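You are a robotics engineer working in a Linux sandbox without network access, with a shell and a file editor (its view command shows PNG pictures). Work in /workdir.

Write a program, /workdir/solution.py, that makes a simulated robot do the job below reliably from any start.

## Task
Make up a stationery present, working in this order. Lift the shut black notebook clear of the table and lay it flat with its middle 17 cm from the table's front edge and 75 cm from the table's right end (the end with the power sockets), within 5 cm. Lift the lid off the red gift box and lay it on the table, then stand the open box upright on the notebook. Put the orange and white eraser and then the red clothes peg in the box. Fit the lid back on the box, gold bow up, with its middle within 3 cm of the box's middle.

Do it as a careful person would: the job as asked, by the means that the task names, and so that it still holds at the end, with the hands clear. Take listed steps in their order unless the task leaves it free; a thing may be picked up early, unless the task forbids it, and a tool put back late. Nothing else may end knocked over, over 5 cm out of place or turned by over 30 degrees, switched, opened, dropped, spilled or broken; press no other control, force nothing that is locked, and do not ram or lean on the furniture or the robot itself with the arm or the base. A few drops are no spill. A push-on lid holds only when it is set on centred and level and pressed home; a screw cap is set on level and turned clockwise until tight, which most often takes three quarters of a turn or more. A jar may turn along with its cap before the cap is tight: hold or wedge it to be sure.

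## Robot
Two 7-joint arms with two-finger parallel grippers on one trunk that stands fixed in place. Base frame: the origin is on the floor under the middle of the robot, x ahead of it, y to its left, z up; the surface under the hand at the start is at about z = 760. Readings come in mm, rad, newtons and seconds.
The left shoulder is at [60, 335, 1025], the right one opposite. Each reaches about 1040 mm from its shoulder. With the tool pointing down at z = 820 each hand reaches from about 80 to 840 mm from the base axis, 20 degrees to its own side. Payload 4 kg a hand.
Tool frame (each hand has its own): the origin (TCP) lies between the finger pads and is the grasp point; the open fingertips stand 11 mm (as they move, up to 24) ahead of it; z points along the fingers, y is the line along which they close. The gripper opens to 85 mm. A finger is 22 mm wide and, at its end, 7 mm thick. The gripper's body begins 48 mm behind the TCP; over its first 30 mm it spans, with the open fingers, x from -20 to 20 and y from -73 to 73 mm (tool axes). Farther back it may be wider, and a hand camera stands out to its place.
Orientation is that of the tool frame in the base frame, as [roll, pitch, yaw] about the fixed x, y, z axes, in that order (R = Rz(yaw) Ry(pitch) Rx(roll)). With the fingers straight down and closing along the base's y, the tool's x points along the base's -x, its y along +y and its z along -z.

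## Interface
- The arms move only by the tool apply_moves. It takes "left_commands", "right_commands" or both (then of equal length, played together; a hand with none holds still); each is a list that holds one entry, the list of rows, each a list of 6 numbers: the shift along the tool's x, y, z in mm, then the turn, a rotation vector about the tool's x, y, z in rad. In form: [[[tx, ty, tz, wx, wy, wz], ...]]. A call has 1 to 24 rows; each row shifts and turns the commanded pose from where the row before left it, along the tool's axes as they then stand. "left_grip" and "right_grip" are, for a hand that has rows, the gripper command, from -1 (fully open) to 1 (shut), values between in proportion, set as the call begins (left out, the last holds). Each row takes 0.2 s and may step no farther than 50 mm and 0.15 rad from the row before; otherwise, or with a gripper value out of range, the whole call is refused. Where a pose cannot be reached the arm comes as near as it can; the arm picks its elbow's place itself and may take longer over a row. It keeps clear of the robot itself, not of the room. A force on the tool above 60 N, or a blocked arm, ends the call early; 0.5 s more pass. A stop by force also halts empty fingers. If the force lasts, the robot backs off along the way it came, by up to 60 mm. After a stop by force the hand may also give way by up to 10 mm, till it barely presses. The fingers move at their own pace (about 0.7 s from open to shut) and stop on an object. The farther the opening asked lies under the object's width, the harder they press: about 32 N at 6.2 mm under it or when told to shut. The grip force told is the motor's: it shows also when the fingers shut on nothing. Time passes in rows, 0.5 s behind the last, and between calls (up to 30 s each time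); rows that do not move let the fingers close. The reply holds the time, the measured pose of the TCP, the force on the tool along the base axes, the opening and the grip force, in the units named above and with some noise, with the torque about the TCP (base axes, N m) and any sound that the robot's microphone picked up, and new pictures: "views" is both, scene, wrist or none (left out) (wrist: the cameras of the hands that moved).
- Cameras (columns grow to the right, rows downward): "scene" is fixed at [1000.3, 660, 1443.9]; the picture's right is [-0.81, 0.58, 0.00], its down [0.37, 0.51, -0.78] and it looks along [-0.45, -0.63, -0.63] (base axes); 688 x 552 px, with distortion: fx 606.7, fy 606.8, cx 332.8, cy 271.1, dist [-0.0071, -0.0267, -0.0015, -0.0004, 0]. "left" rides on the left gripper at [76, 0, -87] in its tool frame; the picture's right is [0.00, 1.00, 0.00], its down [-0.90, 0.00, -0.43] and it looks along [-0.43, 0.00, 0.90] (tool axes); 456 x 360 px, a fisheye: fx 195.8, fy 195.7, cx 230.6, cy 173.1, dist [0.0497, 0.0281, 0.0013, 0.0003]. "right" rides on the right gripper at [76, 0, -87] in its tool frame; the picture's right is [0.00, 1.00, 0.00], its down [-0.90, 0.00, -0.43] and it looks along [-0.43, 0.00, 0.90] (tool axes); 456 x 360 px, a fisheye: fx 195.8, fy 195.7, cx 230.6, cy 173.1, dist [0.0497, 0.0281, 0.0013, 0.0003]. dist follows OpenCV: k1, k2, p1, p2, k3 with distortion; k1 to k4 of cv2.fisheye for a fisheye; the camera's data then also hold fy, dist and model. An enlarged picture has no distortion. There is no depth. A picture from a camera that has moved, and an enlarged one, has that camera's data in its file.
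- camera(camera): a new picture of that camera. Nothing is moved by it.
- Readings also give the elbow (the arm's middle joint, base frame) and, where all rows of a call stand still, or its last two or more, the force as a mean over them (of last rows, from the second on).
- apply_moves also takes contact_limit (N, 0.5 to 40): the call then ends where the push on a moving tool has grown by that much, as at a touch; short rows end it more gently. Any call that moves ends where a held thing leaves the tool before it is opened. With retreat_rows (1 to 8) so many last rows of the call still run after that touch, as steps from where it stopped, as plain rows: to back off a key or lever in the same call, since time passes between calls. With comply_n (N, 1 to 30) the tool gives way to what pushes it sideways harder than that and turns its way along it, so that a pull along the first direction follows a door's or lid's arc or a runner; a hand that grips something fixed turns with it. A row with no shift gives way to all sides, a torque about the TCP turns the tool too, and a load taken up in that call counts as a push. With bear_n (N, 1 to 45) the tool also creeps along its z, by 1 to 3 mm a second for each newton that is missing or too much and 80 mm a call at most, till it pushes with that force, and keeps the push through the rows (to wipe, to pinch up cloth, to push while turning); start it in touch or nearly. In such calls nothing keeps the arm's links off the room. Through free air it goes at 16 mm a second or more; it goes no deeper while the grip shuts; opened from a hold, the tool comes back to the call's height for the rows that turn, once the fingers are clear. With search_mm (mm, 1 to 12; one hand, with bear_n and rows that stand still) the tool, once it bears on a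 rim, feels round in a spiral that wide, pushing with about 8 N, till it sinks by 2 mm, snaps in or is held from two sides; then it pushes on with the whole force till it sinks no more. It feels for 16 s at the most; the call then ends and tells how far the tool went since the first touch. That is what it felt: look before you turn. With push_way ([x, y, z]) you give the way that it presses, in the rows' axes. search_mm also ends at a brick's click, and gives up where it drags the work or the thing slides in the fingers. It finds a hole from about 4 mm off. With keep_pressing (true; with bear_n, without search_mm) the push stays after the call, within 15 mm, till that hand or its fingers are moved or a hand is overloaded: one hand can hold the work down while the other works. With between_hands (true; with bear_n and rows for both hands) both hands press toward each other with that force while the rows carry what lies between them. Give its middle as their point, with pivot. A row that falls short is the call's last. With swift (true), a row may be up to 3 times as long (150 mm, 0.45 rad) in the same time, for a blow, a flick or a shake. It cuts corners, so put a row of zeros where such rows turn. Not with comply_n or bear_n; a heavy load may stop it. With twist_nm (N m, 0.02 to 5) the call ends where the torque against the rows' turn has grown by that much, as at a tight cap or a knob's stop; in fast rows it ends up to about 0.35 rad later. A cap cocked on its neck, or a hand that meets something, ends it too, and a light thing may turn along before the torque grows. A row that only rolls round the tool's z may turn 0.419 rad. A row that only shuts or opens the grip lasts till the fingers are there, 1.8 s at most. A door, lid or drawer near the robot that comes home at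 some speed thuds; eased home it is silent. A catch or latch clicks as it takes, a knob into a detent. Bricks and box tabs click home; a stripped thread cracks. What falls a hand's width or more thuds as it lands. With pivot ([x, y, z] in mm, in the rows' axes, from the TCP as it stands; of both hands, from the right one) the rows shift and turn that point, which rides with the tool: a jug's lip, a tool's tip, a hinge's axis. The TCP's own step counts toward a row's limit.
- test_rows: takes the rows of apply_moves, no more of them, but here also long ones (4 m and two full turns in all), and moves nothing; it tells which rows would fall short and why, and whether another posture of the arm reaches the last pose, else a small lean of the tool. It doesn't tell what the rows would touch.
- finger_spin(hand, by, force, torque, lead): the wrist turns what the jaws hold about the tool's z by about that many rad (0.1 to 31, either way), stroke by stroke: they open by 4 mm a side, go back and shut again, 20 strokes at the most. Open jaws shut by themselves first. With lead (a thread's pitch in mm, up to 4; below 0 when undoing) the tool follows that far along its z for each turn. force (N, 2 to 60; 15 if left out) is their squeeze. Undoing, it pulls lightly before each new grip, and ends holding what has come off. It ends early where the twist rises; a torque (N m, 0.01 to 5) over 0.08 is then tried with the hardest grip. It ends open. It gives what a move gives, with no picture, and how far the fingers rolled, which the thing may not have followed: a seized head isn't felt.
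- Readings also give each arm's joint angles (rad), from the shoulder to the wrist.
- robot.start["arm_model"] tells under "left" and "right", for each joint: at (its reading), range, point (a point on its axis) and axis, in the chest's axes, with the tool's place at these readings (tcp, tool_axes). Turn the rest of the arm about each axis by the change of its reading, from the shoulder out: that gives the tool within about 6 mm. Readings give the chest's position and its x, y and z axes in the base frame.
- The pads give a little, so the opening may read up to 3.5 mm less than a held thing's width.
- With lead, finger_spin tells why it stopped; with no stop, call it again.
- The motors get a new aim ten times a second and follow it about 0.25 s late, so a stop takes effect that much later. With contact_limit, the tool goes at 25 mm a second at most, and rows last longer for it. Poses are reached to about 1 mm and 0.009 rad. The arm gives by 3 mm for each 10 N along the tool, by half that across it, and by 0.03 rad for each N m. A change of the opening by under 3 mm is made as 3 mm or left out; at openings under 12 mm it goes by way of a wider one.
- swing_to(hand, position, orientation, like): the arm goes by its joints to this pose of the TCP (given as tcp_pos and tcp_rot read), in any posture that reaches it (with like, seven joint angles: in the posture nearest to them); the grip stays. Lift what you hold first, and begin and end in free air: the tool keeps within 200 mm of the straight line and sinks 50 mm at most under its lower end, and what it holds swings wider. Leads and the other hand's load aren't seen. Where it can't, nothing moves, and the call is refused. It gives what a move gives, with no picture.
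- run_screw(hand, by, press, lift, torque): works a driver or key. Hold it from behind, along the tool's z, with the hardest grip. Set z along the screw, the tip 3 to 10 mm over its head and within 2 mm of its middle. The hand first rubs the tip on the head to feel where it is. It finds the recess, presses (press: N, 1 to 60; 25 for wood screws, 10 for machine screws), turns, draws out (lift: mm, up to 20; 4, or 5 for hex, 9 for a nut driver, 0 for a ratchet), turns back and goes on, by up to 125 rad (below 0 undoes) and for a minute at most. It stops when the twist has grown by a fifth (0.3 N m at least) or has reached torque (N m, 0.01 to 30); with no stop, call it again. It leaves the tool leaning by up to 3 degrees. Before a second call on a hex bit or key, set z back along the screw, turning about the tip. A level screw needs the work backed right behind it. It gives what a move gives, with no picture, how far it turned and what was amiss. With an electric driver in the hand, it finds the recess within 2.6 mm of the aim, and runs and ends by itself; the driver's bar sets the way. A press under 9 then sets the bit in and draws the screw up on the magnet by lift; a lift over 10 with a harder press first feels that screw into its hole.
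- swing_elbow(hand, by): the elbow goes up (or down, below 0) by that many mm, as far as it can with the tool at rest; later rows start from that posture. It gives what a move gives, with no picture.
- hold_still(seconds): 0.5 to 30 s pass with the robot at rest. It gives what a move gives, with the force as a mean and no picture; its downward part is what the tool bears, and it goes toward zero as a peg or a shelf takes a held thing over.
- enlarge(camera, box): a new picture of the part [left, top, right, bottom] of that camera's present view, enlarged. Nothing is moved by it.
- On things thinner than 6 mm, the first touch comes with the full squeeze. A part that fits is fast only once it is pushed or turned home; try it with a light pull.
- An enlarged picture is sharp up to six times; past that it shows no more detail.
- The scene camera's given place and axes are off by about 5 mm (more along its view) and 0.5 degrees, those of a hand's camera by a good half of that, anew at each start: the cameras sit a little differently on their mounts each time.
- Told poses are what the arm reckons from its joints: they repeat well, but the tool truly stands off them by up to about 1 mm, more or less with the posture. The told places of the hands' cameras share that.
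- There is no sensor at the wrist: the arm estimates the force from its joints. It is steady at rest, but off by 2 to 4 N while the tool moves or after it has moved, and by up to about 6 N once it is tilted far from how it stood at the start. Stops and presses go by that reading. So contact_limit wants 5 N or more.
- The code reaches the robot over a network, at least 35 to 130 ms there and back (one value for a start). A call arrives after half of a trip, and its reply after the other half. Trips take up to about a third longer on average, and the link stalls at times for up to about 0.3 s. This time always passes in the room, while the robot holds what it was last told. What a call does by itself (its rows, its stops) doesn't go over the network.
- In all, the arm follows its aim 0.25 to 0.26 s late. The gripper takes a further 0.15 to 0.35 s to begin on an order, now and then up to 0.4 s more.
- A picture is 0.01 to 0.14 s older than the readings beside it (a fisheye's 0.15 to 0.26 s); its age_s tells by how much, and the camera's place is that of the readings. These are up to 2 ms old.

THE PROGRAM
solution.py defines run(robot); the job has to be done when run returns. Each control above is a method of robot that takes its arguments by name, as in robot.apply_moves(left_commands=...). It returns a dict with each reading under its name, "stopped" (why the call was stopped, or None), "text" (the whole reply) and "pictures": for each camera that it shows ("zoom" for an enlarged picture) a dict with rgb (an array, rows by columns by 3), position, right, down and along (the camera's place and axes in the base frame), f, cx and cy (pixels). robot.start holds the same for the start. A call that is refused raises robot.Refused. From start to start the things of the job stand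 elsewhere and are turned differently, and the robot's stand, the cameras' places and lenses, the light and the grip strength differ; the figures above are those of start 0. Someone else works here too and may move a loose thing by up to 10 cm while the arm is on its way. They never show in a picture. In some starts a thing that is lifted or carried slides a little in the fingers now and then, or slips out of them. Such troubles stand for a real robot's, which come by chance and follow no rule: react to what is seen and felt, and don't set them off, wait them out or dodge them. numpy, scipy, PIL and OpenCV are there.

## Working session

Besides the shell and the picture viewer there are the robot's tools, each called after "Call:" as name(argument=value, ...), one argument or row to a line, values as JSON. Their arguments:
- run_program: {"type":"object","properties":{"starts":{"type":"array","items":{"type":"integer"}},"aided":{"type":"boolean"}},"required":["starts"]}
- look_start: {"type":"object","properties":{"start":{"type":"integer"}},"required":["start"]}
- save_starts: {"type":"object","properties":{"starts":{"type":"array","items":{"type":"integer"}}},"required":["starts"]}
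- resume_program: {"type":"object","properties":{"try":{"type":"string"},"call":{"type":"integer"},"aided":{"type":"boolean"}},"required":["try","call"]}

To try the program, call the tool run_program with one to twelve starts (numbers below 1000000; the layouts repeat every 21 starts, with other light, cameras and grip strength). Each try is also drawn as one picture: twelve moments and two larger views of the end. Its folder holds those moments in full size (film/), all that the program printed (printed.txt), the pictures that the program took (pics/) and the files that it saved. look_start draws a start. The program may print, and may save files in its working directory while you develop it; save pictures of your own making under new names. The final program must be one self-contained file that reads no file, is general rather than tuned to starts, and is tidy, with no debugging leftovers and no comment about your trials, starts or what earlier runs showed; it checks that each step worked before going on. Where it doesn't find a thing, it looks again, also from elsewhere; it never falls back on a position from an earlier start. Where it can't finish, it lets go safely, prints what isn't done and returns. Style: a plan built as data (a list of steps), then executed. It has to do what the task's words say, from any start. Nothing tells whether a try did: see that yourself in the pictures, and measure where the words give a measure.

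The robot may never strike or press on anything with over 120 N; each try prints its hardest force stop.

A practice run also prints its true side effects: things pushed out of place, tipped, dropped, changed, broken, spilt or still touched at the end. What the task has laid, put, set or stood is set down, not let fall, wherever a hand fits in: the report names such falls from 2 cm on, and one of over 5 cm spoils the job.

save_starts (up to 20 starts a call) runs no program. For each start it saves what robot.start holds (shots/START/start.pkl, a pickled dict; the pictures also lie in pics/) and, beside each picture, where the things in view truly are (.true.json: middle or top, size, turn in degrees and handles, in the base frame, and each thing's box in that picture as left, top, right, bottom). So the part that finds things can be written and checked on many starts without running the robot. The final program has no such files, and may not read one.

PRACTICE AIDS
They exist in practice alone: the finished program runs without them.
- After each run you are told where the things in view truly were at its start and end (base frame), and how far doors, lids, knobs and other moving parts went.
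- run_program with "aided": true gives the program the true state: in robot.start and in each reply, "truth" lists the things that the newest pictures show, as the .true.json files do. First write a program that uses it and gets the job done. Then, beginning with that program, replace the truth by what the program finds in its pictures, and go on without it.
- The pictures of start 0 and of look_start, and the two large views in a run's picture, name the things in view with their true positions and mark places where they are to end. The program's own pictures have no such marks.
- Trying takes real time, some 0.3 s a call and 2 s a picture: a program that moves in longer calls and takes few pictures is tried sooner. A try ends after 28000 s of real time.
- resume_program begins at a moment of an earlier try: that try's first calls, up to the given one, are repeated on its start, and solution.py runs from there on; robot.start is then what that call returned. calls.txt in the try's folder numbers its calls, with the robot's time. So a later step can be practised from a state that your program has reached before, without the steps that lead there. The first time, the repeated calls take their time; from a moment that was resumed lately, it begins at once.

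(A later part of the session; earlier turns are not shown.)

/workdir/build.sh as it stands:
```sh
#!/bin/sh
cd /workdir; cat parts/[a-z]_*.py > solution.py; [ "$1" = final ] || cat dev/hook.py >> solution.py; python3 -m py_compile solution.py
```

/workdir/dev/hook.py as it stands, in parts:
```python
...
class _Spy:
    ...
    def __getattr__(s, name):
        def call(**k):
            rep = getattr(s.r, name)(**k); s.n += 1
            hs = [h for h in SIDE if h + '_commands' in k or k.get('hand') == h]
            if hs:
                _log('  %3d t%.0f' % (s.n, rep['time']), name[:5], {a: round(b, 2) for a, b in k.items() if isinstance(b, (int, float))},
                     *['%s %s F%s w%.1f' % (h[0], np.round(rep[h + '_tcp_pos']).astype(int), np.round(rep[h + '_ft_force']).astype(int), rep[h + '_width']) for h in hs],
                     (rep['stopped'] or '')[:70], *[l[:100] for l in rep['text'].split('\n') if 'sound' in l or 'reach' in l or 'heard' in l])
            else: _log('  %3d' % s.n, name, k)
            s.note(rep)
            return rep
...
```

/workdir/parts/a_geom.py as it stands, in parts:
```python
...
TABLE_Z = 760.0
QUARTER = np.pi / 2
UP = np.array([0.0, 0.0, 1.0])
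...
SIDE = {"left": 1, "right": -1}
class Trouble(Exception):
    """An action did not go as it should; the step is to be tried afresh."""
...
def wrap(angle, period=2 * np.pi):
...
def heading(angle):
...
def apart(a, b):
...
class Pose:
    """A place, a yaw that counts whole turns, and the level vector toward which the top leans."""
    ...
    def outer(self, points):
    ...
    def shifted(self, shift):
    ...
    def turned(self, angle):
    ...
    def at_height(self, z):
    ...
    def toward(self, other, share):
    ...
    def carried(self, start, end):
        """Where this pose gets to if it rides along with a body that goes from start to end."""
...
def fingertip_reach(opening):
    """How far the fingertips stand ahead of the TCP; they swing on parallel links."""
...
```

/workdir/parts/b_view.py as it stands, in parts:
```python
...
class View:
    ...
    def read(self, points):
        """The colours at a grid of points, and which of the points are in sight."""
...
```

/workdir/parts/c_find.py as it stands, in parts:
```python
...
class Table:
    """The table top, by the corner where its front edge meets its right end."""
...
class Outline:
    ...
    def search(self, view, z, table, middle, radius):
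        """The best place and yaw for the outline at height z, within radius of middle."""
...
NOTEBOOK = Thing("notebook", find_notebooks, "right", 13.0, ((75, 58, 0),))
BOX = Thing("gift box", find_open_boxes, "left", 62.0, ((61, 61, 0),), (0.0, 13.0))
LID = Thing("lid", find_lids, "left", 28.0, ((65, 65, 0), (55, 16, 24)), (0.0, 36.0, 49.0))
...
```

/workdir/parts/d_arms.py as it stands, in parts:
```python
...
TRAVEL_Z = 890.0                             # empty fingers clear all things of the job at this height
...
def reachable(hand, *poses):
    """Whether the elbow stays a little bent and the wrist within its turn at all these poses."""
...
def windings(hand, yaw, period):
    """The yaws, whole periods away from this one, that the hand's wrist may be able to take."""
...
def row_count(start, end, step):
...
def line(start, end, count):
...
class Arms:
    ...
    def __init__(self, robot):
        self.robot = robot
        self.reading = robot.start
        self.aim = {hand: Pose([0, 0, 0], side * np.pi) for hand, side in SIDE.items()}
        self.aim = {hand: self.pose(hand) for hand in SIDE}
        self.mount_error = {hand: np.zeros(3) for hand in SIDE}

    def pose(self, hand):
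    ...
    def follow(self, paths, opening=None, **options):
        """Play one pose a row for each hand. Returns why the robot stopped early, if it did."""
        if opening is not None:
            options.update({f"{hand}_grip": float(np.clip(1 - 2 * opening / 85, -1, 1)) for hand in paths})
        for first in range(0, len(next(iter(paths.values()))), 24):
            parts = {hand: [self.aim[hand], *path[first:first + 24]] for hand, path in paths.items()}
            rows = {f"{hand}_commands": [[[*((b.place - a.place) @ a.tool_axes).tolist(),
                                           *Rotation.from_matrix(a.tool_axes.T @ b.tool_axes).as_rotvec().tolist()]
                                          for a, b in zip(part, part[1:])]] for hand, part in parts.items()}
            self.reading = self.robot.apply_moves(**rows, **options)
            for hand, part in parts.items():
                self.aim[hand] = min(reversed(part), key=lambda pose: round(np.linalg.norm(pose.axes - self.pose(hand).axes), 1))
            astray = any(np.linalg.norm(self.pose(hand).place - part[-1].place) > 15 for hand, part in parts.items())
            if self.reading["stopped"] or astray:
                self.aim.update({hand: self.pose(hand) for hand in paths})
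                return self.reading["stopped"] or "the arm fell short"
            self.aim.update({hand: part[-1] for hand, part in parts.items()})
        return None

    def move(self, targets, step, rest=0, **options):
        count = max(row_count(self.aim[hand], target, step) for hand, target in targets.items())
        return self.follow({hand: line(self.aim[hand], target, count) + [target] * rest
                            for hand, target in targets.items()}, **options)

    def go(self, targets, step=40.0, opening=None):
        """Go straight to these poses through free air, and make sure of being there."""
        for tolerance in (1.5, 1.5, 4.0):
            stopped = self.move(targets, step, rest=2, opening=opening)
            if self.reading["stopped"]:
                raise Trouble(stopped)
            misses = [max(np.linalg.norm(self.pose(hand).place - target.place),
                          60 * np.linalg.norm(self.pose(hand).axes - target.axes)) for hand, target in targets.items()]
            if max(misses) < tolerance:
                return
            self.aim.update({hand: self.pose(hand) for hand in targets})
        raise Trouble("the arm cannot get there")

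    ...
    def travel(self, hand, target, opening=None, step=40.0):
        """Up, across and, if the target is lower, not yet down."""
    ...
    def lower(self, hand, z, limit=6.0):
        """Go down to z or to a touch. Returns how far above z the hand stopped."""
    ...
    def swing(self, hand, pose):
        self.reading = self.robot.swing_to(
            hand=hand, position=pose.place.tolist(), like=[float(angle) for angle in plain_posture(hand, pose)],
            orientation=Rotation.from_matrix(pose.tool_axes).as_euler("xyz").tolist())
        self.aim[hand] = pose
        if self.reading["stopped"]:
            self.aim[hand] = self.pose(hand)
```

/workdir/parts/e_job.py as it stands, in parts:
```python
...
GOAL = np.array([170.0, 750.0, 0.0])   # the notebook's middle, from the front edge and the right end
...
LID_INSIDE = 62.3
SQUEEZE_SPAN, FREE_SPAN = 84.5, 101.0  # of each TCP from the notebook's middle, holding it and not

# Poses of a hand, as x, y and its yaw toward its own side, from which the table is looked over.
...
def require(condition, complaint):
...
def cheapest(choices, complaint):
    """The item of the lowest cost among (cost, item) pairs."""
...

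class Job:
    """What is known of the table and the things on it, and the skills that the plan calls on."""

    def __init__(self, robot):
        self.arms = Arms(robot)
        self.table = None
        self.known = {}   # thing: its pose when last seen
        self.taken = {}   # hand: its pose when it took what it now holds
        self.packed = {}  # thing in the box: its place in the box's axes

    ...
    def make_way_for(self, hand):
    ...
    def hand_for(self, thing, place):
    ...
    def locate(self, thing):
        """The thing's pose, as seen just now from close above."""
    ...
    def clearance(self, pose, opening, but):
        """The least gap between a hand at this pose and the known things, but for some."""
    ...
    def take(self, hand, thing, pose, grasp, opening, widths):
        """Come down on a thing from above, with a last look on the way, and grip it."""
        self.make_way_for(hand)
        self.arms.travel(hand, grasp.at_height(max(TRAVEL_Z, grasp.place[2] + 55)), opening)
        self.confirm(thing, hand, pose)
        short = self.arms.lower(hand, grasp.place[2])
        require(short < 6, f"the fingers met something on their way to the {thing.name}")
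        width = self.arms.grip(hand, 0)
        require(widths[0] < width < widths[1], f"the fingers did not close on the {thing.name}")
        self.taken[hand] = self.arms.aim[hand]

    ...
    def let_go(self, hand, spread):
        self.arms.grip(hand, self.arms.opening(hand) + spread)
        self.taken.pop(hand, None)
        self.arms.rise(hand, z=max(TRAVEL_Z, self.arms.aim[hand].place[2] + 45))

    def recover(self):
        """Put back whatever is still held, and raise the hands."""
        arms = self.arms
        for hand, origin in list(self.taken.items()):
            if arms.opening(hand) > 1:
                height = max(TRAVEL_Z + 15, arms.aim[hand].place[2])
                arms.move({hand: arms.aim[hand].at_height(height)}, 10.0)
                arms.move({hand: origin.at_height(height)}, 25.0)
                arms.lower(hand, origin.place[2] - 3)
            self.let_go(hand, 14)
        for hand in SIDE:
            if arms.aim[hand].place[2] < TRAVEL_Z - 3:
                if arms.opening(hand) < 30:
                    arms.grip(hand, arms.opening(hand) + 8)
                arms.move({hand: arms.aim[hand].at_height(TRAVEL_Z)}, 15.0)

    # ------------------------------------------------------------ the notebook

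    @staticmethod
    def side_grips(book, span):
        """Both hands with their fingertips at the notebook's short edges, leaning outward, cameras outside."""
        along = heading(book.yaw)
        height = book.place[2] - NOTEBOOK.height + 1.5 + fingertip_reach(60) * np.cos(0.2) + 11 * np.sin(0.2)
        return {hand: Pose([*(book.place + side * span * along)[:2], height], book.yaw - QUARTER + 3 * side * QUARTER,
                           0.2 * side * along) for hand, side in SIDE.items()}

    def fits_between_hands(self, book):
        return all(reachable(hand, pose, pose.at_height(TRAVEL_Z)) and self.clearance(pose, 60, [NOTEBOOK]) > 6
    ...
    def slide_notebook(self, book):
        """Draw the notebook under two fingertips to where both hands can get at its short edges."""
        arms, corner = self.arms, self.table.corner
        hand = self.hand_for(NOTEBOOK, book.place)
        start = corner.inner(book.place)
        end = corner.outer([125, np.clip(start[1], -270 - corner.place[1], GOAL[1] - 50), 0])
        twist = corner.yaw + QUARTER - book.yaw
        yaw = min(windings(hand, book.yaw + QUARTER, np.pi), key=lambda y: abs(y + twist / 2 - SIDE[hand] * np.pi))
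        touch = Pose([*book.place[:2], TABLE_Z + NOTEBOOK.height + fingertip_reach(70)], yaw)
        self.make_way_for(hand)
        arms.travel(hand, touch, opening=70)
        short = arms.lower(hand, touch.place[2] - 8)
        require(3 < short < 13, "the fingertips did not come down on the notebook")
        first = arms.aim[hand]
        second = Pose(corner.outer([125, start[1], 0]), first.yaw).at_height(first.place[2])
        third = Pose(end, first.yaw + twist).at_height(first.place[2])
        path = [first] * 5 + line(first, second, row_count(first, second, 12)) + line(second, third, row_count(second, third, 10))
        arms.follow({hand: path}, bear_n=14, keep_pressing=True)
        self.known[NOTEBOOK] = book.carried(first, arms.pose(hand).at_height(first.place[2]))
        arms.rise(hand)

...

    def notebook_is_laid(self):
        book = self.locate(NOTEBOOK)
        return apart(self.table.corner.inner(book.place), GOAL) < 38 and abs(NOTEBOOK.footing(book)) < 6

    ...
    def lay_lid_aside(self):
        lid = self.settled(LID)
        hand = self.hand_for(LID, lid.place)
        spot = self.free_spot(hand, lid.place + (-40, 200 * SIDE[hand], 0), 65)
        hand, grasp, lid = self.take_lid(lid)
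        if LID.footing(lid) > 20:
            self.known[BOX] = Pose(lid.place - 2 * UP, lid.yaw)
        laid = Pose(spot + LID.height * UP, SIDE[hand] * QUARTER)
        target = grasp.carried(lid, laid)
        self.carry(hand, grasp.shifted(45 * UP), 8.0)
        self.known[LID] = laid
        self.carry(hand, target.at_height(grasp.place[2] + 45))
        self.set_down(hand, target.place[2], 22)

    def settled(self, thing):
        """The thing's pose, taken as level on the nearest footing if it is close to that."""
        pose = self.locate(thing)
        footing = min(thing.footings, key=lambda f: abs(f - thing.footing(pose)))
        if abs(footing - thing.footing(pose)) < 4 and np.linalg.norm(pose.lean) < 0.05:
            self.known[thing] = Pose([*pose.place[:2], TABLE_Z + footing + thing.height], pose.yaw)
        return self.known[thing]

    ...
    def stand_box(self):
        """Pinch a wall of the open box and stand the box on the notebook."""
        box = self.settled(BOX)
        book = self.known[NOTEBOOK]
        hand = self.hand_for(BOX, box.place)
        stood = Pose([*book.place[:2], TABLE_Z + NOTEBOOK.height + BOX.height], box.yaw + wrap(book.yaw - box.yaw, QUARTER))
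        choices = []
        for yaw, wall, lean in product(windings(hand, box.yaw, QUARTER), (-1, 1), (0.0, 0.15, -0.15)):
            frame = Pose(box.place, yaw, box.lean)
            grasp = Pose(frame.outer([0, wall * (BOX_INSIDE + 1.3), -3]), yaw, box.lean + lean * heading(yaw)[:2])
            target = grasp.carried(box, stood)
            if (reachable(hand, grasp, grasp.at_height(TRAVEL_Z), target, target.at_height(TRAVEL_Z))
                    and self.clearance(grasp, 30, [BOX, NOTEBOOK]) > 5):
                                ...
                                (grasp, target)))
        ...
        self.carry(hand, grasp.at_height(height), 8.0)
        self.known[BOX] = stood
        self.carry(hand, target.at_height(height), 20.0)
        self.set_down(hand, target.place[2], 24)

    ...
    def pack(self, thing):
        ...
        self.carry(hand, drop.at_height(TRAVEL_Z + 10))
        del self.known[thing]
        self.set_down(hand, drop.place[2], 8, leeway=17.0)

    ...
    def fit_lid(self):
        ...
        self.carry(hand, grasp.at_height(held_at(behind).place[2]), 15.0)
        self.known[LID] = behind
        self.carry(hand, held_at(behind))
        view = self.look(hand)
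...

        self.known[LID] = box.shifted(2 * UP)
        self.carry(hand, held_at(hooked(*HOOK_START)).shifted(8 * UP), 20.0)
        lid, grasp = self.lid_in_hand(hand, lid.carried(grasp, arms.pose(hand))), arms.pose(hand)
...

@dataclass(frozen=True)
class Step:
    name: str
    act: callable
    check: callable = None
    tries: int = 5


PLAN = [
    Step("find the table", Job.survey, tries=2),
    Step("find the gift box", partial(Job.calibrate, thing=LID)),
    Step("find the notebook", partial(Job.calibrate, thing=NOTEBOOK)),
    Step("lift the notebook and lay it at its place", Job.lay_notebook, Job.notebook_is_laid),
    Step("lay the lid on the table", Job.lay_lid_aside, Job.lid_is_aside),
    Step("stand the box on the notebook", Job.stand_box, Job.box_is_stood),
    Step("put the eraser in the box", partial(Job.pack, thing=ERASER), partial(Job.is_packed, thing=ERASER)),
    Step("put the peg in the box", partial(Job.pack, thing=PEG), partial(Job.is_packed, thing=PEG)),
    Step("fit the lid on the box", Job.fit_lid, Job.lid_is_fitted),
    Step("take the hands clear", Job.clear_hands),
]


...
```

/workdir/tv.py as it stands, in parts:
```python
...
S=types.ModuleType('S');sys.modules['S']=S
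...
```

```bash
cd /workdir && python3 - <<'E'
s=open('parts/d_arms.py').read()
a=s.index("            for hand, part in parts.items():\n                self.aim[hand] = min(");b=s.index("    def move(self")
s=s[:a]+'''            if self.reading["stopped"] or "out of reach" in self.reading["text"]:
                self.aim.update({hand: part[len(part) // 2] for hand, part in parts.items()})
                self.take_bearings(parts)
                return self.reading["stopped"] or "the arm fell short"
            self.aim.update({hand: part[-1] for hand, part in parts.items()})
        return None

    def take_bearings(self, hands):
        """Carry on from where these hands are, rather than from where they were sent."""
        self.aim.update({hand: self.pose(hand) for hand in hands})

'''+s[b:]
s=s.replace('''            self.aim.update({hand: self.pose(hand) for hand in targets})
        raise''','''            self.take_bearings(targets)
        raise''').replace("(1.5, 1.5, 4.0)","(2.0, 3.0, 4.0)").replace("stopped = self.move(targets, step, rest=2","self.move(targets, step, rest=2").replace("raise Trouble(stopped)",'raise Trouble(self.reading["stopped"])')
s=s.replace('''            self.aim[hand] = self.pose(hand)
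''','''            self.take_bearings([hand])
''')
s=s.replace('''        self.aim = {hand: self.pose(hand) for hand in SIDE}
''','''        self.take_bearings(SIDE)
''')
open('parts/d_arms.py','w').write(s)

s=open('parts/e_job.py').read()
a=s.index("    @staticmethod\n    def side_grips");b=s.index("    def notebook_is_laid")
s=s[:a]+'''    def holds_for(self, book):
        """The ways in which both hands can take the notebook at this pose between them, the best first."""
        holds = [EdgeHold(book.turned(QUARTER + wrap(book.yaw + angle - QUARTER, np.pi) - book.yaw), half, angle)
                 for angle, half in ((0.0, 75.0), (QUARTER, 55.0))]
        return [hold for hold in holds if self.is_free(hold, hold.book)]

    def is_free(self, hold, book):
        return all(reachable(hand, pose, pose.at_height(TRAVEL_Z)) and self.clearance(pose, hold.opening, [NOTEBOOK]) > 6
                   for gap in (0.0, hold.approach) for hand, pose in hold.hands(book, gap).items())

    def slide_notebook(self, book):
        """Draw the notebook under two fingertips to the nearest place where both hands can get at its edges."""
        arms, corner = self.arms, self.table.corner
        hand = self.hand_for(NOTEBOOK, book.place)
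        twist = wrap(corner.yaw - book.yaw, QUARTER)
        spots = [corner.outer([depth, GOAL[1] - back, NOTEBOOK.height]) for depth in (95, 125) for back in range(0, 260, 25)]
        end = cheapest(((apart(spot, book.place) + 300 * share, spot) for spot in spots for share in (0.0, 0.5, 1.0)
                        if all(self.holds_for(Pose(spot + (0, shift, 0), book.yaw + share * twist)) for shift in (-15, 15))),
                       "there is no place at which both hands reach the notebook")
        yaw = min(windings(hand, book.yaw + QUARTER, np.pi), key=lambda y: abs(y + twist / 2 - SIDE[hand] * np.pi))
        touch = Pose([*book.place[:2], TABLE_Z + NOTEBOOK.height + fingertip_reach(66)], yaw)
        self.make_way_for(hand)
        arms.travel(hand, touch, opening=66)
        require(0 < arms.lower(hand, touch.place[2] - 9) < 13, "the fingertips did not come down on the notebook")
        first = arms.aim[hand]
        last = Pose([*end[:2], first.place[2]], first.yaw + twist)
        bend = first.toward(last, 0.25)
        bend = bend.shifted(heading(corner.yaw) * ((last.place - bend.place) @ heading(corner.yaw)))
        path = [first] * 5 + line(first, bend, row_count(first, bend, 12)) + line(bend, last, row_count(bend, last, 12))
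        arms.follow({hand: path}, bear_n=14, keep_pressing=True)
        self.known[NOTEBOOK] = book.carried(first, arms.pose(hand).at_height(first.place[2]))
        arms.move({hand: arms.aim[hand].shifted(35 * UP)}, 10.0)
        arms.rise(hand)

    def lay_notebook(self):
        """Lift the notebook between the fingertips of both hands and lay it at its place."""
        arms, corner = self.arms, self.table.corner
        for _ in range(4):
            seen = self.locate(NOTEBOOK)
            book = Pose(seen.place, seen.yaw).at_height(TABLE_Z + NOTEBOOK.height)
            holds = self.holds_for(book)
            if holds:
                break
            self.slide_notebook(book)
        require(holds, "the notebook will not slide to where both hands reach it")
        hold, book = holds[0], holds[0].book
        goals = [(np.hypot(x, y), Pose(corner.outer(GOAL + (x, y, NOTEBOOK.height)), corner.yaw + QUARTER))
                 for x, y in product((0, -12, 12, -24, 24), repeat=2)]
        goal = cheapest(((cost, pose) for cost, pose in goals if self.is_free(hold, pose)), "the notebook's place is not free")

        arms.rise(*SIDE)
        arms.go({hand: pose.at_height(TRAVEL_Z) for hand, pose in hold.hands(book, hold.approach).items()}, opening=hold.opening)
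        require(not arms.move(hold.hands(book, hold.approach), 8.0, rest=3, contact_limit=7),
                "the fingers met something beside the notebook")
        unloaded = arms.force("left") - arms.force("right")

        def squeeze():
            return (arms.force("left") - arms.force("right") - unloaded) @ heading(book.yaw) / 2

        gap = hold.approach
        try:
            while gap > -16 and squeeze() < hold.force - 2:
                gap = min(gap, 0.0) - max(1.5, 0.45 * (hold.force - squeeze()))
                arms.move(hold.hands(book, gap), 2.0, rest=3)
            for end, step in ((book.shifted(55 * UP), 8.0), (goal.shifted(55 * UP), 12.0), (goal, 6.0)):
                require(squeeze() > hold.force / 2, "the notebook is not between the hands")
                path = [hold.hands(pose, gap) for pose in line(book, end, row_count(book, end, step)) + [end] * 3]
                book = end
                stopped = arms.follow({hand: [poses[hand] for poses in path] for hand in SIDE})
                require(not stopped, stopped)
        finally:
            lift = arms.aim["left"].place[2] - hold.hands(goal, 0.0)["left"].place[2]
            if lift > 3:
                arms.move({hand: arms.aim[hand].shifted(-lift * UP) for hand in SIDE}, 6.0, contact_limit=10)
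            arms.move({hand: arms.aim[hand].shifted(side * (7 - gap) * heading(book.yaw)) for hand, side in SIDE.items()}, 3.0)
            self.known[NOTEBOOK] = book.turned(-hold.angle).at_height(TABLE_Z + NOTEBOOK.height)
        arms.rise(*SIDE)

'''+s[b:]
s=s.replace('''class Job:''','''@dataclass(frozen=True)
class EdgeHold:
    """The notebook between the fingertips of both hands, by its short or by its long edges."""
    book: Pose      # its yaw runs from the right hand to the left
    half: float     # from the middle to the edges that are held
    angle: float    # from the notebook's length to that yaw
    opening = 60.0
    lean = 0.2
    approach = 13.0  # the gap beside the edges while the fingers come down
    force = 16.0

    def hands(self, book, gap):
        """Both hands' poses with this gap to the edges, leaning outward and with their cameras outside."""
        along, reach = heading(book.yaw), fingertip_reach(self.opening)
        span = self.half + gap + 11 * np.cos(self.lean) + reach * np.sin(self.lean)
        rise = 1.5 - NOTEBOOK.height + reach * np.cos(self.lean) + 11 * np.sin(self.lean)
        return {hand: Pose(book.place + side * span * along + rise * UP, book.yaw + (3 * side - 1) * QUARTER,
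                           side * self.lean * along) for hand, side in SIDE.items()}


class Job:''')
s=s.replace("SQUEEZE_SPAN, FREE_SPAN = 84.5, 101.0  # of each TCP from the notebook's middle, holding it and not\n","")
s=s.replace("np.linalg.norm(pose.lean) < 0.05","np.linalg.norm(pose.lean) < 0.1")
# remember what is held, so that it is looked for where it was lost
s=s.replace("self.taken = {}   # hand: its pose when it took what it now holds","self.taken = {}   # hand: what it holds, with that thing's pose and its own at the taking")
s=s.replace("self.taken[hand] = self.arms.aim[hand]","self.taken[hand] = (thing, pose, self.arms.aim[hand])")
s=s.replace('''        self.taken.pop(hand, None)
''','''        thing, pose, grasp = self.taken.pop(hand)
        self.known[thing] = pose.carried(grasp, self.arms.aim[hand])
''')
s=s.replace('''        for hand, origin in list(self.taken.items()):
            if arms.opening(hand) > 1:''','''        for hand, (thing, pose, origin) in list(self.taken.items()):
            held = arms.opening(hand) > 1
            if held:''')
s=s.replace('''            self.let_go(hand, 14)
''','''            self.let_go(hand, 14)
            self.known[thing] = self.known[thing].at_height(pose.place[2])
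''').replace('''            held = arms.opening(hand) > 1
            if held:''','''            if arms.opening(hand) > 1:''')
for l in ("        self.known[LID] = laid\n","        self.known[BOX] = stood\n","        del self.known[thing]\n","        self.known[LID] = behind\n","        self.known[LID] = box.shifted(2 * UP)\n"):
    assert l in s;s=s.replace(l,"")
open('parts/e_job.py','w').write(s)
s=open('dev/hook.py').read()
s=s.replace("""if 'sound' in l or 'reach' in l or 'heard' in l])""","""if l and not l.startswith(('left', 'right', 'time', 'chest', 'stopped')) and 'pic' not in l])""").replace("l[:100]","l[:160]")
open('dev/hook.py','w').write(s)
E
cat > t5.py <<'E'
from tv import *
import time
for front,cy in((315,0),(415,0),(415,-100),(365,-50)):
    j=S.Job.__new__(S.Job);j.table=S.Table(S.Pose([front,cy-820,760]));j.known={S.LID:S.Pose([front+265,cy+150,824],np.pi/2)}
    print(front,cy)
    for d in range(0,180,10):
        t=time.time()
        print('  %3d'%d,*[''.join('.12'[len(j.holds_for(S.Pose(j.table.corner.outer([dep,750-b,13]),np.radians(d))))] for b in range(0,260,25)) for dep in(95,125)],end=' |' if d%30!=20 else '\n')
print(time.time()-t)
E
python3 t5.py
```

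```text
315 0
    0 11111111111 11111111111 |   10 11111111111 11111111111 |   20 1111....... 11111......
   30 ........... ........... |   40 ........... ........... |   50 ........... .11111111..
   60 1111...1111 .1111111111 |   70 11111111111 11111111111 |   80 11111111111 11111111111
   90 11111111111 11111111111 |  100 11111111111 11111111111 |  110 1111....... 111111.....
  120 ........... ........... |  130 ........... ....11..... |  140 .11........ 111111111..
  150 11111111111 1111111111. |  160 11111111111 11111111111 |  170 11111111111 11111111111
415 0
    0 11111111111 1111111111. |   10 11111111111 1111111111. |   20 111111111.. 1111111111.
   30 11......... 111........ |   40 ..11....... ........... |   50 111111..... .111.......
   60 11111111... .11111..... |   70 111111111.. 11111111... |   80 11111111111 111111111..
   90 11111111111 1111111111. |  100 11111111111 11111111111 |  110 111111111.. 11111111111
  120 11......... 111........ |  130 ...1....... ..1........ |  140 111111..... 11111......
  150 11111111... 111111..... |  160 111111111.. 1111111.... |  170 1111111111. 111111111..
415 -100
    0 1111111.... 111111..... |   10 1111111.... 111111..... |   20 11111...... 111111.....
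   30 ........... ........... |   40 ........... ........... |   50 11......... ...........
   60 1111....... .1......... |   70 11111...... 1111....... |   80 1111111.... 11111......
   90 11111111... 111111..... |  100 11111111... 1111111.... |  110 11111...... 1111111....
  120 ........... ........... |  130 ........... ........... |  140 11......... 1..........
  150 1111....... 11......... |  160 11111...... 111........ |  170 111111..... 11111......
365 -50
    0 1111111111. 111111111.. |   10 11111111111 1111111111. |   20 1111....... 111111.....
   30 ........... ........... |   40 .1111...... .11........ |   50 111111..... .1111......
   60 11111111... .111111.... |   70 111111111.. 11111111... |   80 1111111111. 111111111..
   90 11111111111 1111111111. |  100 11111111111 11111111111 |  110 11111...... 111111.....
  120 ........... ........... |  130 .1111...... .111....... |  140 111111..... 11111......
  150 11111111... 111111..... |  160 111111111.. 11111111... |  170 1111111111. 111111111..
0.0399775505065918
```

```bash
cd /workdir && python3 - <<'E'
s=open('parts/e_job.py').read()
s=s.replace("book.yaw + (3 * side - 1) * QUARTER","book.yaw + (side - 1) * np.pi").replace("leaning outward and with their cameras outside.","leaning outward, their cameras toward the right.")
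open('parts/e_job.py','w').write(s)
E
python3 t5.py
```

```text
315 0
    0 11111111111 11111111111 |   10 11111111111 11111111111 |   20 11111111111 11111111111
   30 11111111111 11111111111 |   40 11111111111 11111111111 |   50 11111111111 22222222211
   60 22221112222 22222222222 |   70 22222222222 22222222222 |   80 22222222222 22222222222
   90 11111111111 11111111111 |  100 11111111111 11111111111 |  110 11111111111 11111111111
  120 11111111111 11111111111 |  130 11111111111 11112211111 |  140 12211111111 22222222211
  150 22222222222 22222222221 |  160 22222222222 22222222222 |  170 22222222222 22222222222
415 0
    0 11111111111 1111111111. |   10 11111111111 1111111111. |   20 11111111111 11111111111
   30 11111111111 11111111111 |   40 11221111111 11111111111 |   50 22222211111 22221111111
   60 22222222111 22222211111 |   70 22222222211 2222222211. |   80 22222222221 222222222..
   90 11111111111 1111111111. |  100 11111111111 11111111111 |  110 11111111111 11111111111
  120 11111111111 11111111111 |  130 11121111111 11211111111 |  140 22222211111 22222111111
  150 22222222111 22222211111 |  160 22222222211 22222221111 |  170 2222222222. 2222222221.
415 -100
    0 1111111.... 111111..... |   10 1111111.... 111111..... |   20 11111111... 1111111....
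   30 11111111... 1111111.... |   40 11111111... 1111111.... |   50 22111111... 1111111....
   60 2222111.... 2211111.... |   70 2222211.... 222211..... |   80 2222221.... 22222......
   90 11111111... 111111..... |  100 11111111... 1111111.... |  110 111111111.. 11111111...
  120 111111111.. 11111111... |  130 111111111.. 11111111... |  140 221111111.. 21111111...
  150 22221111... 2211111.... |  160 2222211.... 2221111.... |  170 222222..... 222221.....
365 -50
    0 1111111111. 111111111.. |   10 11111111111 1111111111. |   20 11111111111 1111111111.
   30 11111111111 11111111111 |   40 12222111111 1221111111. |   50 22222211111 2222211111.
   60 2222222211. 2222222111. |   70 2222222221. 222222221.. |   80 2222222221. 222222221..
   90 11111111111 1111111111. |  100 11111111111 11111111111 |  110 11111111111 11111111111
  120 11111111111 11111111111 |  130 12222111111 12221111111 |  140 22222211111 22222111111
  150 22222222111 2222221111. |  160 2222222221. 2222222211. |  170 2222222221. 222222222..
0.07214999198913574
```

```bash
cd /workdir && python3 - <<'E'
s=open('parts/e_job.py').read()
s=s.replace("if self.is_free(hold, hold.book)]","if abs(hold.book.yaw - QUARTER) < 0.9 and self.is_free(hold, hold.book)]")
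s=s.replace("        twist = wrap(corner.yaw - book.yaw, QUARTER)\n","")
s=s.replace('''(apart(spot, book.place) + 300 * share, spot) for spot in spots for share in (0.0, 0.5, 1.0)
                        if all(self.holds_for(Pose(spot + (0, shift, 0), book.yaw + share * twist)) for shift in (-15, 15))),''','''(apart(spot, book.place), spot) for spot in spots
                        if all(self.holds_for(Pose(spot + (0, shift, 0), book.yaw)) for shift in (-25, 15))),''')
s=s.replace("abs(y + twist / 2 - SIDE[hand] * np.pi)","abs(y - SIDE[hand] * 2.0)").replace("first.yaw + twist)","first.yaw)")
open('parts/e_job.py','w').write(s)
E
./build.sh; cat > lg.py <<'E'
import sys,glob,re
# lg.py RUNDIR-prefix section-substring
for d in sorted(glob.glob('runs/'+sys.argv[1]+'*')):
    on=False;print('#####',d)
    for l in open(d+'/log.txt'):
        if l.startswith('== ') and not l.startswith('== ->'):on=any(k in l for k in sys.argv[2:])
        if on and not re.search(r'camera \{|swing|== ->',l):print(re.sub(r" +"," ",l.rstrip().replace("'","").replace('apply ','').replace('.0,',',').replace('.0]',']').replace('_grip','').replace('contact_limit','cl').replace('<run_path>.Trouble','').replace('{} ',''))[:210])
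E
```

```text
(no output)
```

Call:
run_program(
  starts=[1,3,7],
  aided=true,
)

```text
start 1: the program ran to its end; ended at 284 s after 143 calls; force stops 0; side effects: none; picture: runs/013_start1/film.png
truly, at the start (base frame, mm): notebook middle [465.0, -275.0, 766.0], turned 178.0 degrees; front strip top [490.0, -100.0, 760.0], turned -90.0 degrees; box lid middle [630.0, 50.0, 822.0], turned -90.0 degrees; craft table middle [795.0, -100.0, 380.0], turned -90.0 degrees; gift box middle [630.0, 50.0, 791.0], turned -90.0 degrees; eraser middle [709.0, -213.0, 766.0], turned 81.0 degrees; clothes peg middle [466.0, 144.0, 764.0], turned 47.0 degrees; red clothes peg leg middle [464.0, 151.0, 764.0], turned to -0.0 degrees (shut 0.0, open 15.0)
truly, at the end (base frame, mm): notebook middle [540.0, -173.0, 766.0], turned 180.0 degrees; box lid middle [543.0, -178.0, 835.0], turned -90.0 degrees; craft table middle [795.0, -100.0, 380.0], turned -90.0 degrees; gift box middle [543.0, -178.0, 804.0], turned -90.0 degrees
truly, parts that move: red clothes peg leg turns from 0 (shut) to 15 (open) degrees: -0 at the start, -0 to -0 on the way, -0 at the end; glue gun trigger turns from 0 (shut) to 20 (open) degrees: -0 at the start, -0 to -0 on the way, -0 at the end; glue gun switch turns from -12 (shut) to 12 (open) degrees: 12 at the start, 12 to 12 on the way, 12 at the end; glue gun stand turns from 55 (shut) to 0 (open) degrees: -0 at the start, -0 to -0 on the way, -0 at the end
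The present is made up.
calls 143

start 3: the program ran to its end; ended at 319 s after 151 calls; force stops 0; side effects: none; picture: runs/013_start3/film.png
truly, at the start (base frame, mm): notebook middle [517.0, -502.0, 766.0], turned 126.0 degrees; front strip top [490.0, -100.0, 760.0], turned -90.0 degrees; box lid middle [630.0, 50.0, 822.0], turned -90.0 degrees; craft table middle [795.0, -100.0, 380.0], turned -90.0 degrees; gift box middle [630.0, 50.0, 791.0], turned -90.0 degrees; eraser middle [692.0, -260.0, 766.0], turned 98.0 degrees; clothes peg middle [585.0, 300.0, 764.0], turned -155.0 degrees; red clothes peg leg middle [584.0, 292.0, 764.0], turned to -0.0 degrees (shut 0.0, open 15.0); hot glue stick middle [797.0, -357.0, 834.0], turned 11.0 degrees; glue gun switch middle [756.0, -351.0, 782.0], turned to 12.0 degrees (shut -12.0, open 12.0); glitter bauble middle [799.0, -263.0, 775.0], turned 41.0 degrees
truly, at the end (base frame, mm): notebook middle [534.0, -168.0, 766.0], turned 90.0 degrees; front strip top [490.0, -100.0, 760.0], turned -90.0 degrees; box lid middle [539.0, -168.0, 835.0], turned -90.0 degrees; craft table middle [795.0, -100.0, 380.0], turned -90.0 degrees; gift box middle [539.0, -169.0, 804.0], turned -90.0 degrees
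truly, parts that move: red clothes peg leg turns from 0 (shut) to 15 (open) degrees: -0 at the start, -0 to -0 on the way, -0 at the end; glue gun switch turns from -12 (shut) to 12 (open) degrees: 12 at the start, 12 to 12 on the way, 12 at the end; glue gun trigger turns from 0 (shut) to 20 (open) degrees: -0 at the start, -0 to -0 on the way, -0 at the end; glue gun stand turns from 55 (shut) to 0 (open) degrees: -0 at the start, -0 to -0 on the way, -0 at the end
The present is made up.
calls 151

start 7: the program ran to its end; ended at 342 s after 195 calls; force stops 0; side effects: none; picture: runs/013_start7/film.png
truly, at the start (base frame, mm): notebook middle [372.0, -101.0, 766.0], turned 157.0 degrees; front strip top [440.0, 0.0, 760.0], turned -90.0 degrees; box lid middle [580.0, 150.0, 822.0], turned -90.0 degrees; craft table middle [745.0, 0.0, 380.0], turned -90.0 degrees; gift box middle [580.0, 150.0, 791.0], turned -90.0 degrees; eraser middle [713.0, -25.0, 766.0], turned -69.0 degrees; clothes peg middle [411.0, 492.0, 764.0], turned 106.0 degrees; hot glue stick middle [747.0, -257.0, 834.0], turned 11.0 degrees; glue gun switch middle [706.0, -251.0, 782.0], turned to 12.0 degrees (shut -12.0, open 12.0); glitter bauble middle [749.0, -163.0, 775.0], turned 41.0 degrees; glue gun middle [758.0, -255.0, 800.0], turned 11.0 degrees; glue gun trigger middle [764.0, -254.0, 788.0], turned to -0.0 degrees (shut 0.0, open 20.0); red clothes peg leg middle [404.0, 494.0, 764.0], turned to -0.0 degrees (shut 0.0, open 15.0); wooden star middle [772.0, -144.0, 765.0], turned -170.0 degrees; frosted craft berry middle [788.0, -89.0, 768.0], turned -104.0 degrees; frosted craft berry middle [809.0, -123.0, 768.0], turned -29.0 degrees
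truly, at the end (base frame, mm): notebook middle [488.0, -67.0, 766.0], turned -179.0 degrees; front strip top [440.0, 0.0, 760.0], turned -90.0 degrees; box lid middle [540.0, 350.0, 786.0], turned -90.0 degrees; craft table middle [745.0, 0.0, 380.0], turned -90.0 degrees; gift box middle [485.0, -69.0, 804.0], turned -90.0 degrees; eraser middle [571.0, -79.0, 766.0], turned -119.0 degrees; clothes peg middle [411.0, 492.0, 764.0], turned 106.0 degrees; red clothes peg leg middle [404.0, 494.0, 764.0], turned to -0.0 degrees (shut 0.0, open 15.0); wrapped sweet middle [621.0, 651.0, 772.0], turned -99.0 degrees; wrapped sweet middle [657.0, 651.0, 772.0], turned -90.0 degrees; glue gun cord middle [696.0, -487.0, 766.0]; wrapped sweet middle [621.0, 729.0, 772.0], turned -84.0 degrees; wrapped sweet middle [693.0, 651.0, 772.0], turned -88.0 degrees; sweet tray middle [675.0, 690.0, 774.0], turned -90.0 degrees; wrapped sweet middle [657.0, 729.0, 772.0], turned -93.0 degrees; glue gun plug middle [673.0, -735.0, 806.0], turned 180.0 degrees
truly, parts that move: glue gun switch turns from -12 (shut) to 12 (open) degrees: 12 at the start, 12 to 12 on the way, 12 at the end; glue gun trigger turns from 0 (shut) to 20 (open) degrees: -0 at the start, -0 to -0 on the way, -0 at the end; red clothes peg leg turns from 0 (shut) to 15 (open) degrees: -0 at the start, -0 to -0 on the way, -0 at the end; drums drawer slides from 0 (shut) to 115 (open) mm: 0 at the start, 0 to 0 on the way, 0 at the end; baubles drawer slides from 0 (shut) to 115 (open) mm: 0 at the start, 0 to 0 on the way, 0 at the end; berries drawer slides from 0 (shut) to 115 (open) mm: 0 at the start, 0 to 0 on the way, 0 at the end; glue gun stand turns from 55 (shut) to 0 (open) degrees: -0 at the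 start, -0 to -0 on the way, -0 at the end
put the eraser in the box: stopped in row 8 (right hand): the held thing left the tool; the commanded pose is now the measured one
put the eraser in the box: the fingers did not close on the eraser
put the eraser in the box: there is no room for the fingers at the eraser
put the eraser in the box: there is no room for the fingers at the eraser
put the eraser in the box: there is no room for the fingers at the eraser
Not done: put the eraser in the box; put the peg in the box; fit the lid on the box.
calls 195
```

```bash
cd /workdir && python3 lg.py 013 "lift the" ; python3 lg.py 013_start7 "eraser" | head -60
```

```text
##### runs/013_start1
== lift the notebook and lay it at its place
 35 t68 {right: -0.41} r [ 462 -336 890] F[0 1 1] w60.3
 36 t69 {right: -0.41} r [ 462 -336 890] F[0 1 1] w60.3
 see notebook 0.90 [ 461. -275.5 773.5] yaw 87.6 lean [-0.7 -0.5]
 38 t75 {left: -0.41, right: -0.41} l [ 460 -148 892] F[0 0 0] w60.3 r [ 457 -376 890] F[1 0 1] w60.3
 39 t76 {left: -0.41, right: -0.41} l [ 465 -174 890] F[ 0 -1 0] w60.3 r [ 457 -378 890] F[1 1 0] w60.3
 40 t81 {cl: 7} l [ 465 -174 782] F[ 0 -1 1] w60.3 r [ 457 -377 781] F[ 0 -1 2] w60.3
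 41 t85 l [ 466 -187 781] F[-2 11 5] w60.8 r [ 458 -364 781] F[ -1 -12 0] w60.3
 42 t86 l [ 466 -187 781] F[-3 14 6] w60.8 r [ 458 -364 782] F[ 0 -16 0] w60.3
 43 t89 l [ 467 -186 832] F[-1 13 -2] w60.3 r [ 459 -363 836] F[ 0 -15 0] w60.3
 TRUE notebook [467, -275, 819] 178.0 2 [810, 828]
 44 t92 l [537 -84 833] F[-2 13 -1] w60.3 r [ 537 -262 836] F[ 0 -14 0] w60.3
 TRUE notebook [541, -173, 819] 180.0 1 [811, 828]
 45 t95 l [538 -84 781] F[ 0 13 5] w60.3 r [ 537 -261 781] F[ 1 -13 3] w60.3
 TRUE notebook [541, -173, 766] 180.0 0 [760, 773]
 46 t97 l [536 -77 781] F[ 1 -2 0] w60.3 r [ 536 -268 781] F[1 0 2] w60.3
 47 t99 l [535 -77 889] F[-2 0 1] w60.3 r [ 536 -268 889] F[ 1 -1 -1] w60.3
 48 t103 {left: -0.41} l [339 480 949] F[-1 -1 0] w60.3
 50 t109 {right: -0.41} r [ 536 -232 888] F[0 1 1] w60.1
 51 t110 {right: -0.41} r [ 536 -233 889] F[0 1 0] w60.3
 see notebook 0.84 [ 535.8 -173. 772.9] yaw 90.1 lean [-0.6 0.5]
##### runs/013_start3
== lift the notebook and lay it at its place
 35 t72 {right: -0.41} r [ 516 -561 890] F[ 2 0 -2] w60.5
 36 t73 {right: -0.41} r [ 516 -561 890] F[ 2 0 -2] w60.5
 see notebook 0.81 [ 515.2 -500.4 773.3] yaw 36.1 lean [-1.1 -0.7]
 38 t76 {right: -0.55} r [ 516 -500 890] F[ 0 -3 -1] w66.2
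 39 t81 {cl: 6.0} r [ 516 -500 790] F[ 2 -3 1] w66.2 stopped in row 19 (right hand): the force on the tool changed by as mu
 40 t86 {bear_n: 14, keep_pressing: 1} r [ 490 -342 789] F[ 0 -2 16] w68.8
 TRUE notebook [493, -344, 766] 126.0 0 [760, 773]
 41 t87 r [ 489 -342 792] F[ 0 -2 0] w67.0 stopped in row 1 (right hand): the held thing left the tool; the comma
 42 t89 r [ 490 -342 890] F[ 0 -2 -1] w67.0
 43 t91 {right: -0.41} r [ 490 -403 891] F[ 1 -2 0] w60.8
 see notebook 0.89 [ 491. -342. 773.4] yaw 36.1 lean [-1.5 -1.3]
 45 t96 {left: -0.41, right: -0.41} l [ 439 -276 891] F[ 0 -1 0] w60.5 r [ 540 -409 891] F[ 0 -1 -1] w60.8
 46 t98 {left: -0.41, right: -0.41} l [ 443 -275 891] F[ 0 -1 0] w60.5 r [ 539 -408 890] F[ 1 -1 -1] w60.8
 47 t103 {cl: 7} l [ 443 -276 782] F[-1 -1 1] w60.5 r [ 539 -408 781] F[ 1 -2 -1] w60.8
 48 t107 l [ 451 -288 782] F[-9 13 7] w61.2 r [ 532 -399 782] F[ 10 -12 -2] w60.8
 49 t109 l [ 450 -287 830] F[-8 10 -2] w60.8 r [ 531 -399 838] F[ 11 -13 -2] w60.8
 TRUE notebook [491, -342, 819] 126.0 4 [809, 829]
 50 t114 l [534 -98 832] F[-2 10 -2] w60.8 r [ 534 -236 836] F[ 4 -14 -1] w60.8
 TRUE notebook [535, -167, 819] 90.0 2 [811, 828]
 51 t117 l [535 -99 781] F[-3 11 6] w61.2 r [ 535 -237 782] F[ 3 -11 -1] w60.8
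 TRUE notebook [535, -168, 766] 90.0 0 [760, 773]
 52 t118 l [534 -92 782] F[ 0 -1 1] w60.5 r [ 533 -243 781] F[ 1 -1 0] w60.8
 53 t121 l [534 -92 890] F[ 0 0 -1] w60.5 r [ 533 -244 890] F[ 0 -3 0] w60.8
 54 t125 {left: -0.41} l [342 479 948] F[0 0 0] w60.5
 56 t133 {right: -0.41} r [ 532 -227 889] F[ 0 -2 0] w60.8
 57 t134 {right: -0.41} r [ 533 -227 890] F[ 0 -2 0] w60.8
 see notebook 0.82 [ 533.3 -165. 773. ] yaw -0.4 lean [-2.4 0.3]
##### runs/013_start7
== lift the notebook and lay it at its place
 52 t94 {right: -0.41} r [ 369 -160 891] F[ 0 -1 2] w60.1
 53 t95 {right: -0.41} r [ 370 -160 891] F[ 1 -1 0] w60.1
 see notebook 0.80 [369.5 -99.8 772.9] yaw 66.7 lean [ 0.2 -0.8]
 55 t99 {right: -0.55} r [369 -99 891] F[ 0 -2 -1] w66.0
 56 t104 {cl: 6.0} r [370 -99 790] F[ 1 -2 1] w66.4 stopped in row 20 (right hand): the force on the tool changed by as mu
 57 t106 {bear_n: 14, keep_pressing: 1} r [412 -92 791] F[ 0 -2 10] w63.2
 TRUE notebook [414, -95, 766] 157.0 0 [760, 773]
 58 t107 r [409 -93 803] F[0 0 1] w66.4 stopped in row 3 (right hand): the held thing left the tool; the comma
 59 t109 r [410 -92 890] F[ 1 0 -1] w66.4
 60 t113 {right: -0.41} r [ 412 -154 890] F[0 0 0] w60.5
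 see notebook 0.90 [410.9 -93.7 773.1] yaw 66.7 lean [-0.1 -0.4]
 62 t119 {left: -0.41, right: -0.41} l [440 54 898] F[1 0 1] w60.5 r [ 375 -184 889] F[-1 -1 0] w60.5
 63 t120 {left: -0.41, right: -0.41} l [452 1 891] F[1 0 0] w60.5 r [ 370 -188 890] F[0 0 2] w60.5
 64 t126 {cl: 7} l [452 -1 783] F[ 0 -1 2] w60.5 r [ 370 -188 781] F[ 1 -1 1] w60.5
 65 t129 l [448 -12 783] F[3 9 2] w60.5 r [ 376 -175 781] F[ -4 -13 5] w60.8
 66 t131 l [448 -12 783] F[ 4 11 3] w60.5 r [ 376 -175 781] F[ -6 -15 6] w60.8
 67 t133 l [448 -11 836] F[ 5 14 -1] w60.5 r [ 376 -173 834] F[ -5 -15 -1] w60.5
 TRUE notebook [414, -93, 819] 157.0 0 [813, 826]
 68 t136 l [486 22 835] F[ 0 13 0] w60.5 r [ 486 -156 835] F[ 0 -14 2] w60.8
 TRUE notebook [488, -67, 819] -179.0 1 [811, 827]
 69 t139 l [486 22 783] F[ 0 16 4] w60.8 r [ 485 -156 780] F[ -2 -16 3] w60.8
 TRUE notebook [488, -67, 766] -179.0 0 [760, 773]
 70 t141 l [484 28 782] F[-2 0 0] w60.5 r [ 485 -163 781] F[1 0 0] w60.5
 71 t143 l [485 28 891] F[-1 0 0] w60.5 r [ 485 -163 889] F[1 0 0] w60.5
 72 t146 {left: -0.41} l [339 480 950] F[0 0 2] w60.5
 74 t152 {right: -0.41} r [ 485 -128 889] F[ 0 -3 0] w60.5
 75 t153 {right: -0.41} r [ 484 -127 889] F[ 1 -3 2] w60.5
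 see notebook 0.85 [484.7 -67.4 773.4] yaw 90.3 lean [-0. -0.5]
##### runs/013_start7
== put the eraser in the box
 107 t212 {left: -0.41} l [337 481 950] F[ 2 -2 1] w60.1
 109 t217 {right: -0.41} r [706 -87 891] F[0 0 0] w60.5
 see eraser 1.00 [713.3 -24.1 771. ] yaw 289.7 lean [0. 0.]
 111 t219 {right: 0.01} r [711 -26 891] F[ 0 -1 0] w42.4
 see eraser 1.00 [713.6 -24.8 771. ] yaw 290.5 lean [0. 0.]
 113 t224 {cl: 6.0} r [712 -25 789] F[ 1 -1 0] w42.4
 114 t226 {right: 1.0} r [712 -25 789] F[ 1 -1 0] w22.4
 TRUE eraser [716, -25, 766] -70.0 0 [760, 772]
 115 t228 r [712 -26 892] F[ 0 -2 0] w22.4
 TRUE eraser [715, -25, 868] -70.0 0 [863, 874]
 116 t229 r [711 -25 890] F[ 0 -1 0] w22.4
 TRUE eraser [714, -25, 866] -70.0 0 [861, 872]
 117 t231 r [ 550 -100 913] F[ 0 -1 0] w0.0 stopped in row 8 (right hand): the held thing left the tool; the comma heard: thud
 TRUE eraser [581, -85, 766] -119.0 180 [760, 772]
!! recover : stopped in row 8 (right hand): the held thing left the tool; the commanded pose is now the measured one
 118 t233 {right: 0.67} r [ 550 -100 913] F[-1 -1 -1] w14.0
 119 t235 r [ 550 -100 958] F[1 1 0] w14.0
 120 t236 {right: -0.41} r [ 551 -161 890] F[ 1 -1 1] w60.1
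 see eraser 1.00 [582.1 -84.3 771. ] yaw 239.1 lean [0. 0.]
 122 t238 {right: -0.41} r [ 582 -144 890] F[0 0 0] w60.1
 see eraser 1.00 [581.2 -84. 771. ] yaw 237.7 lean [0. 0.]
 124 t243 {right: 0.01} r [587 -96 890] F[1 0 2] w42.0
 125 t245 {right: 0.01} r [588 -84 890] F[ 0 -3 3] w42.0
 see eraser 1.00 [582.6 -83.8 771. ] yaw 249.4 lean [0. 0.]
 127 t250 {cl: 6.0} r [588 -84 792] F[0 0 3] w42.0
 128 t252 {right: 1.0} r [589 -84 795] F[1 0 7] w0.0
 TRUE eraser [571, -79, 766] -119.0 180 [760, 772]
!! recover : the fingers did not close on the eraser
 129 t255 {right: 0.81} r [589 -84 796] F[1 0 3] w8.1
 130 t257 r [588 -84 891] F[1 0 0] w8.1
 131 t262 {right: -0.41} r [ 584 -132 890] F[0 0 0] w60.1
 132 t264 {right: -0.41} r [ 583 -145 890] F[ 1 -1 2] w60.1
 see eraser 0.92 [571.1 -77.1 771. ] yaw 239.1 lean [0. 0.]
!! recover : there is no room for the fingers at the eraser
 134 t266 {right: -0.41} r [ 571 -138 890] F[-1 0 2] w60.1
 see eraser 0.97 [583. -58.6 771. ] yaw 58.1 lean [0. 0.]
 136 t267 {right: -0.41} r [ 583 -120 890] F[ 1 0 -1] w60.1
 see eraser 1.00 [570.8 -77.6 771. ] yaw 239.0 lean [0. 0.]
 138 t268 {right: -0.41} r [ 571 -139 890] F[ 0 -1 3] w60.1
 see eraser 0.99 [583. -58.5 771. ] yaw 57.7 lean [0. 0.]
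 140 t270 {right: -1.0} r [ 499 -240 1030] F[1 0 1] w85.2
 see eraser 1.00 [572.3 -76.1 771. ] yaw 240.4 lean [0. 0.]
 142 t273 {right: -0.41} r [ 572 -137 890] F[3 0 0] w60.1
 see eraser 0.91 [583. -58.1 771. ] yaw 57.5 lean [0. 0.]
 144 t274 {right: -0.41} r [ 583 -120 890] F[ 0 -1 2] w60.1
 see eraser 1.00 [570.7 -77.7 771. ] yaw 238.8 lean [0. 0.]
 146 t275 {right: -0.41} r [ 570 -139 890] F[ 1 -1 1] w60.1
 see eraser 0.99 [582.7 -58.3 771. ] yaw 58.4 lean [0. 0.]
 148 t279 {right: -0.41} r [ 341 -480 950] F[0 0 1] w60.1
 150 t283 {left: -1.0} l [ 501 131 1031] F[1 0 1] w84.8
 see eraser 1.00 [571.7 -78.4 771. ] yaw 245.6 lean [0. 0.]
 152 t286 {left: -0.41} l [341 480 951] F[0 1 1] w60.1
 154 t291 {right: -0.41} r [ 572 -139 889] F[1 0 2] w60.1
 see eraser 0.96 [582.8 -58.8 771. ] yaw 57.0 lean [0. 0.]
 156 t292 {right: -0.41} r [ 583 -119 889] F[1 0 1] w60.1
 see eraser 1.00 [570.7 -77.6 771. ] yaw 237.6 lean [0. 0.]
 158 t294 {right: -0.41} r [ 570 -138 890] F[ 1 -1 0] w60.1
 see eraser 0.97 [582.9 -58.5 771. ] yaw 58.2 lean [0. 0.]
```

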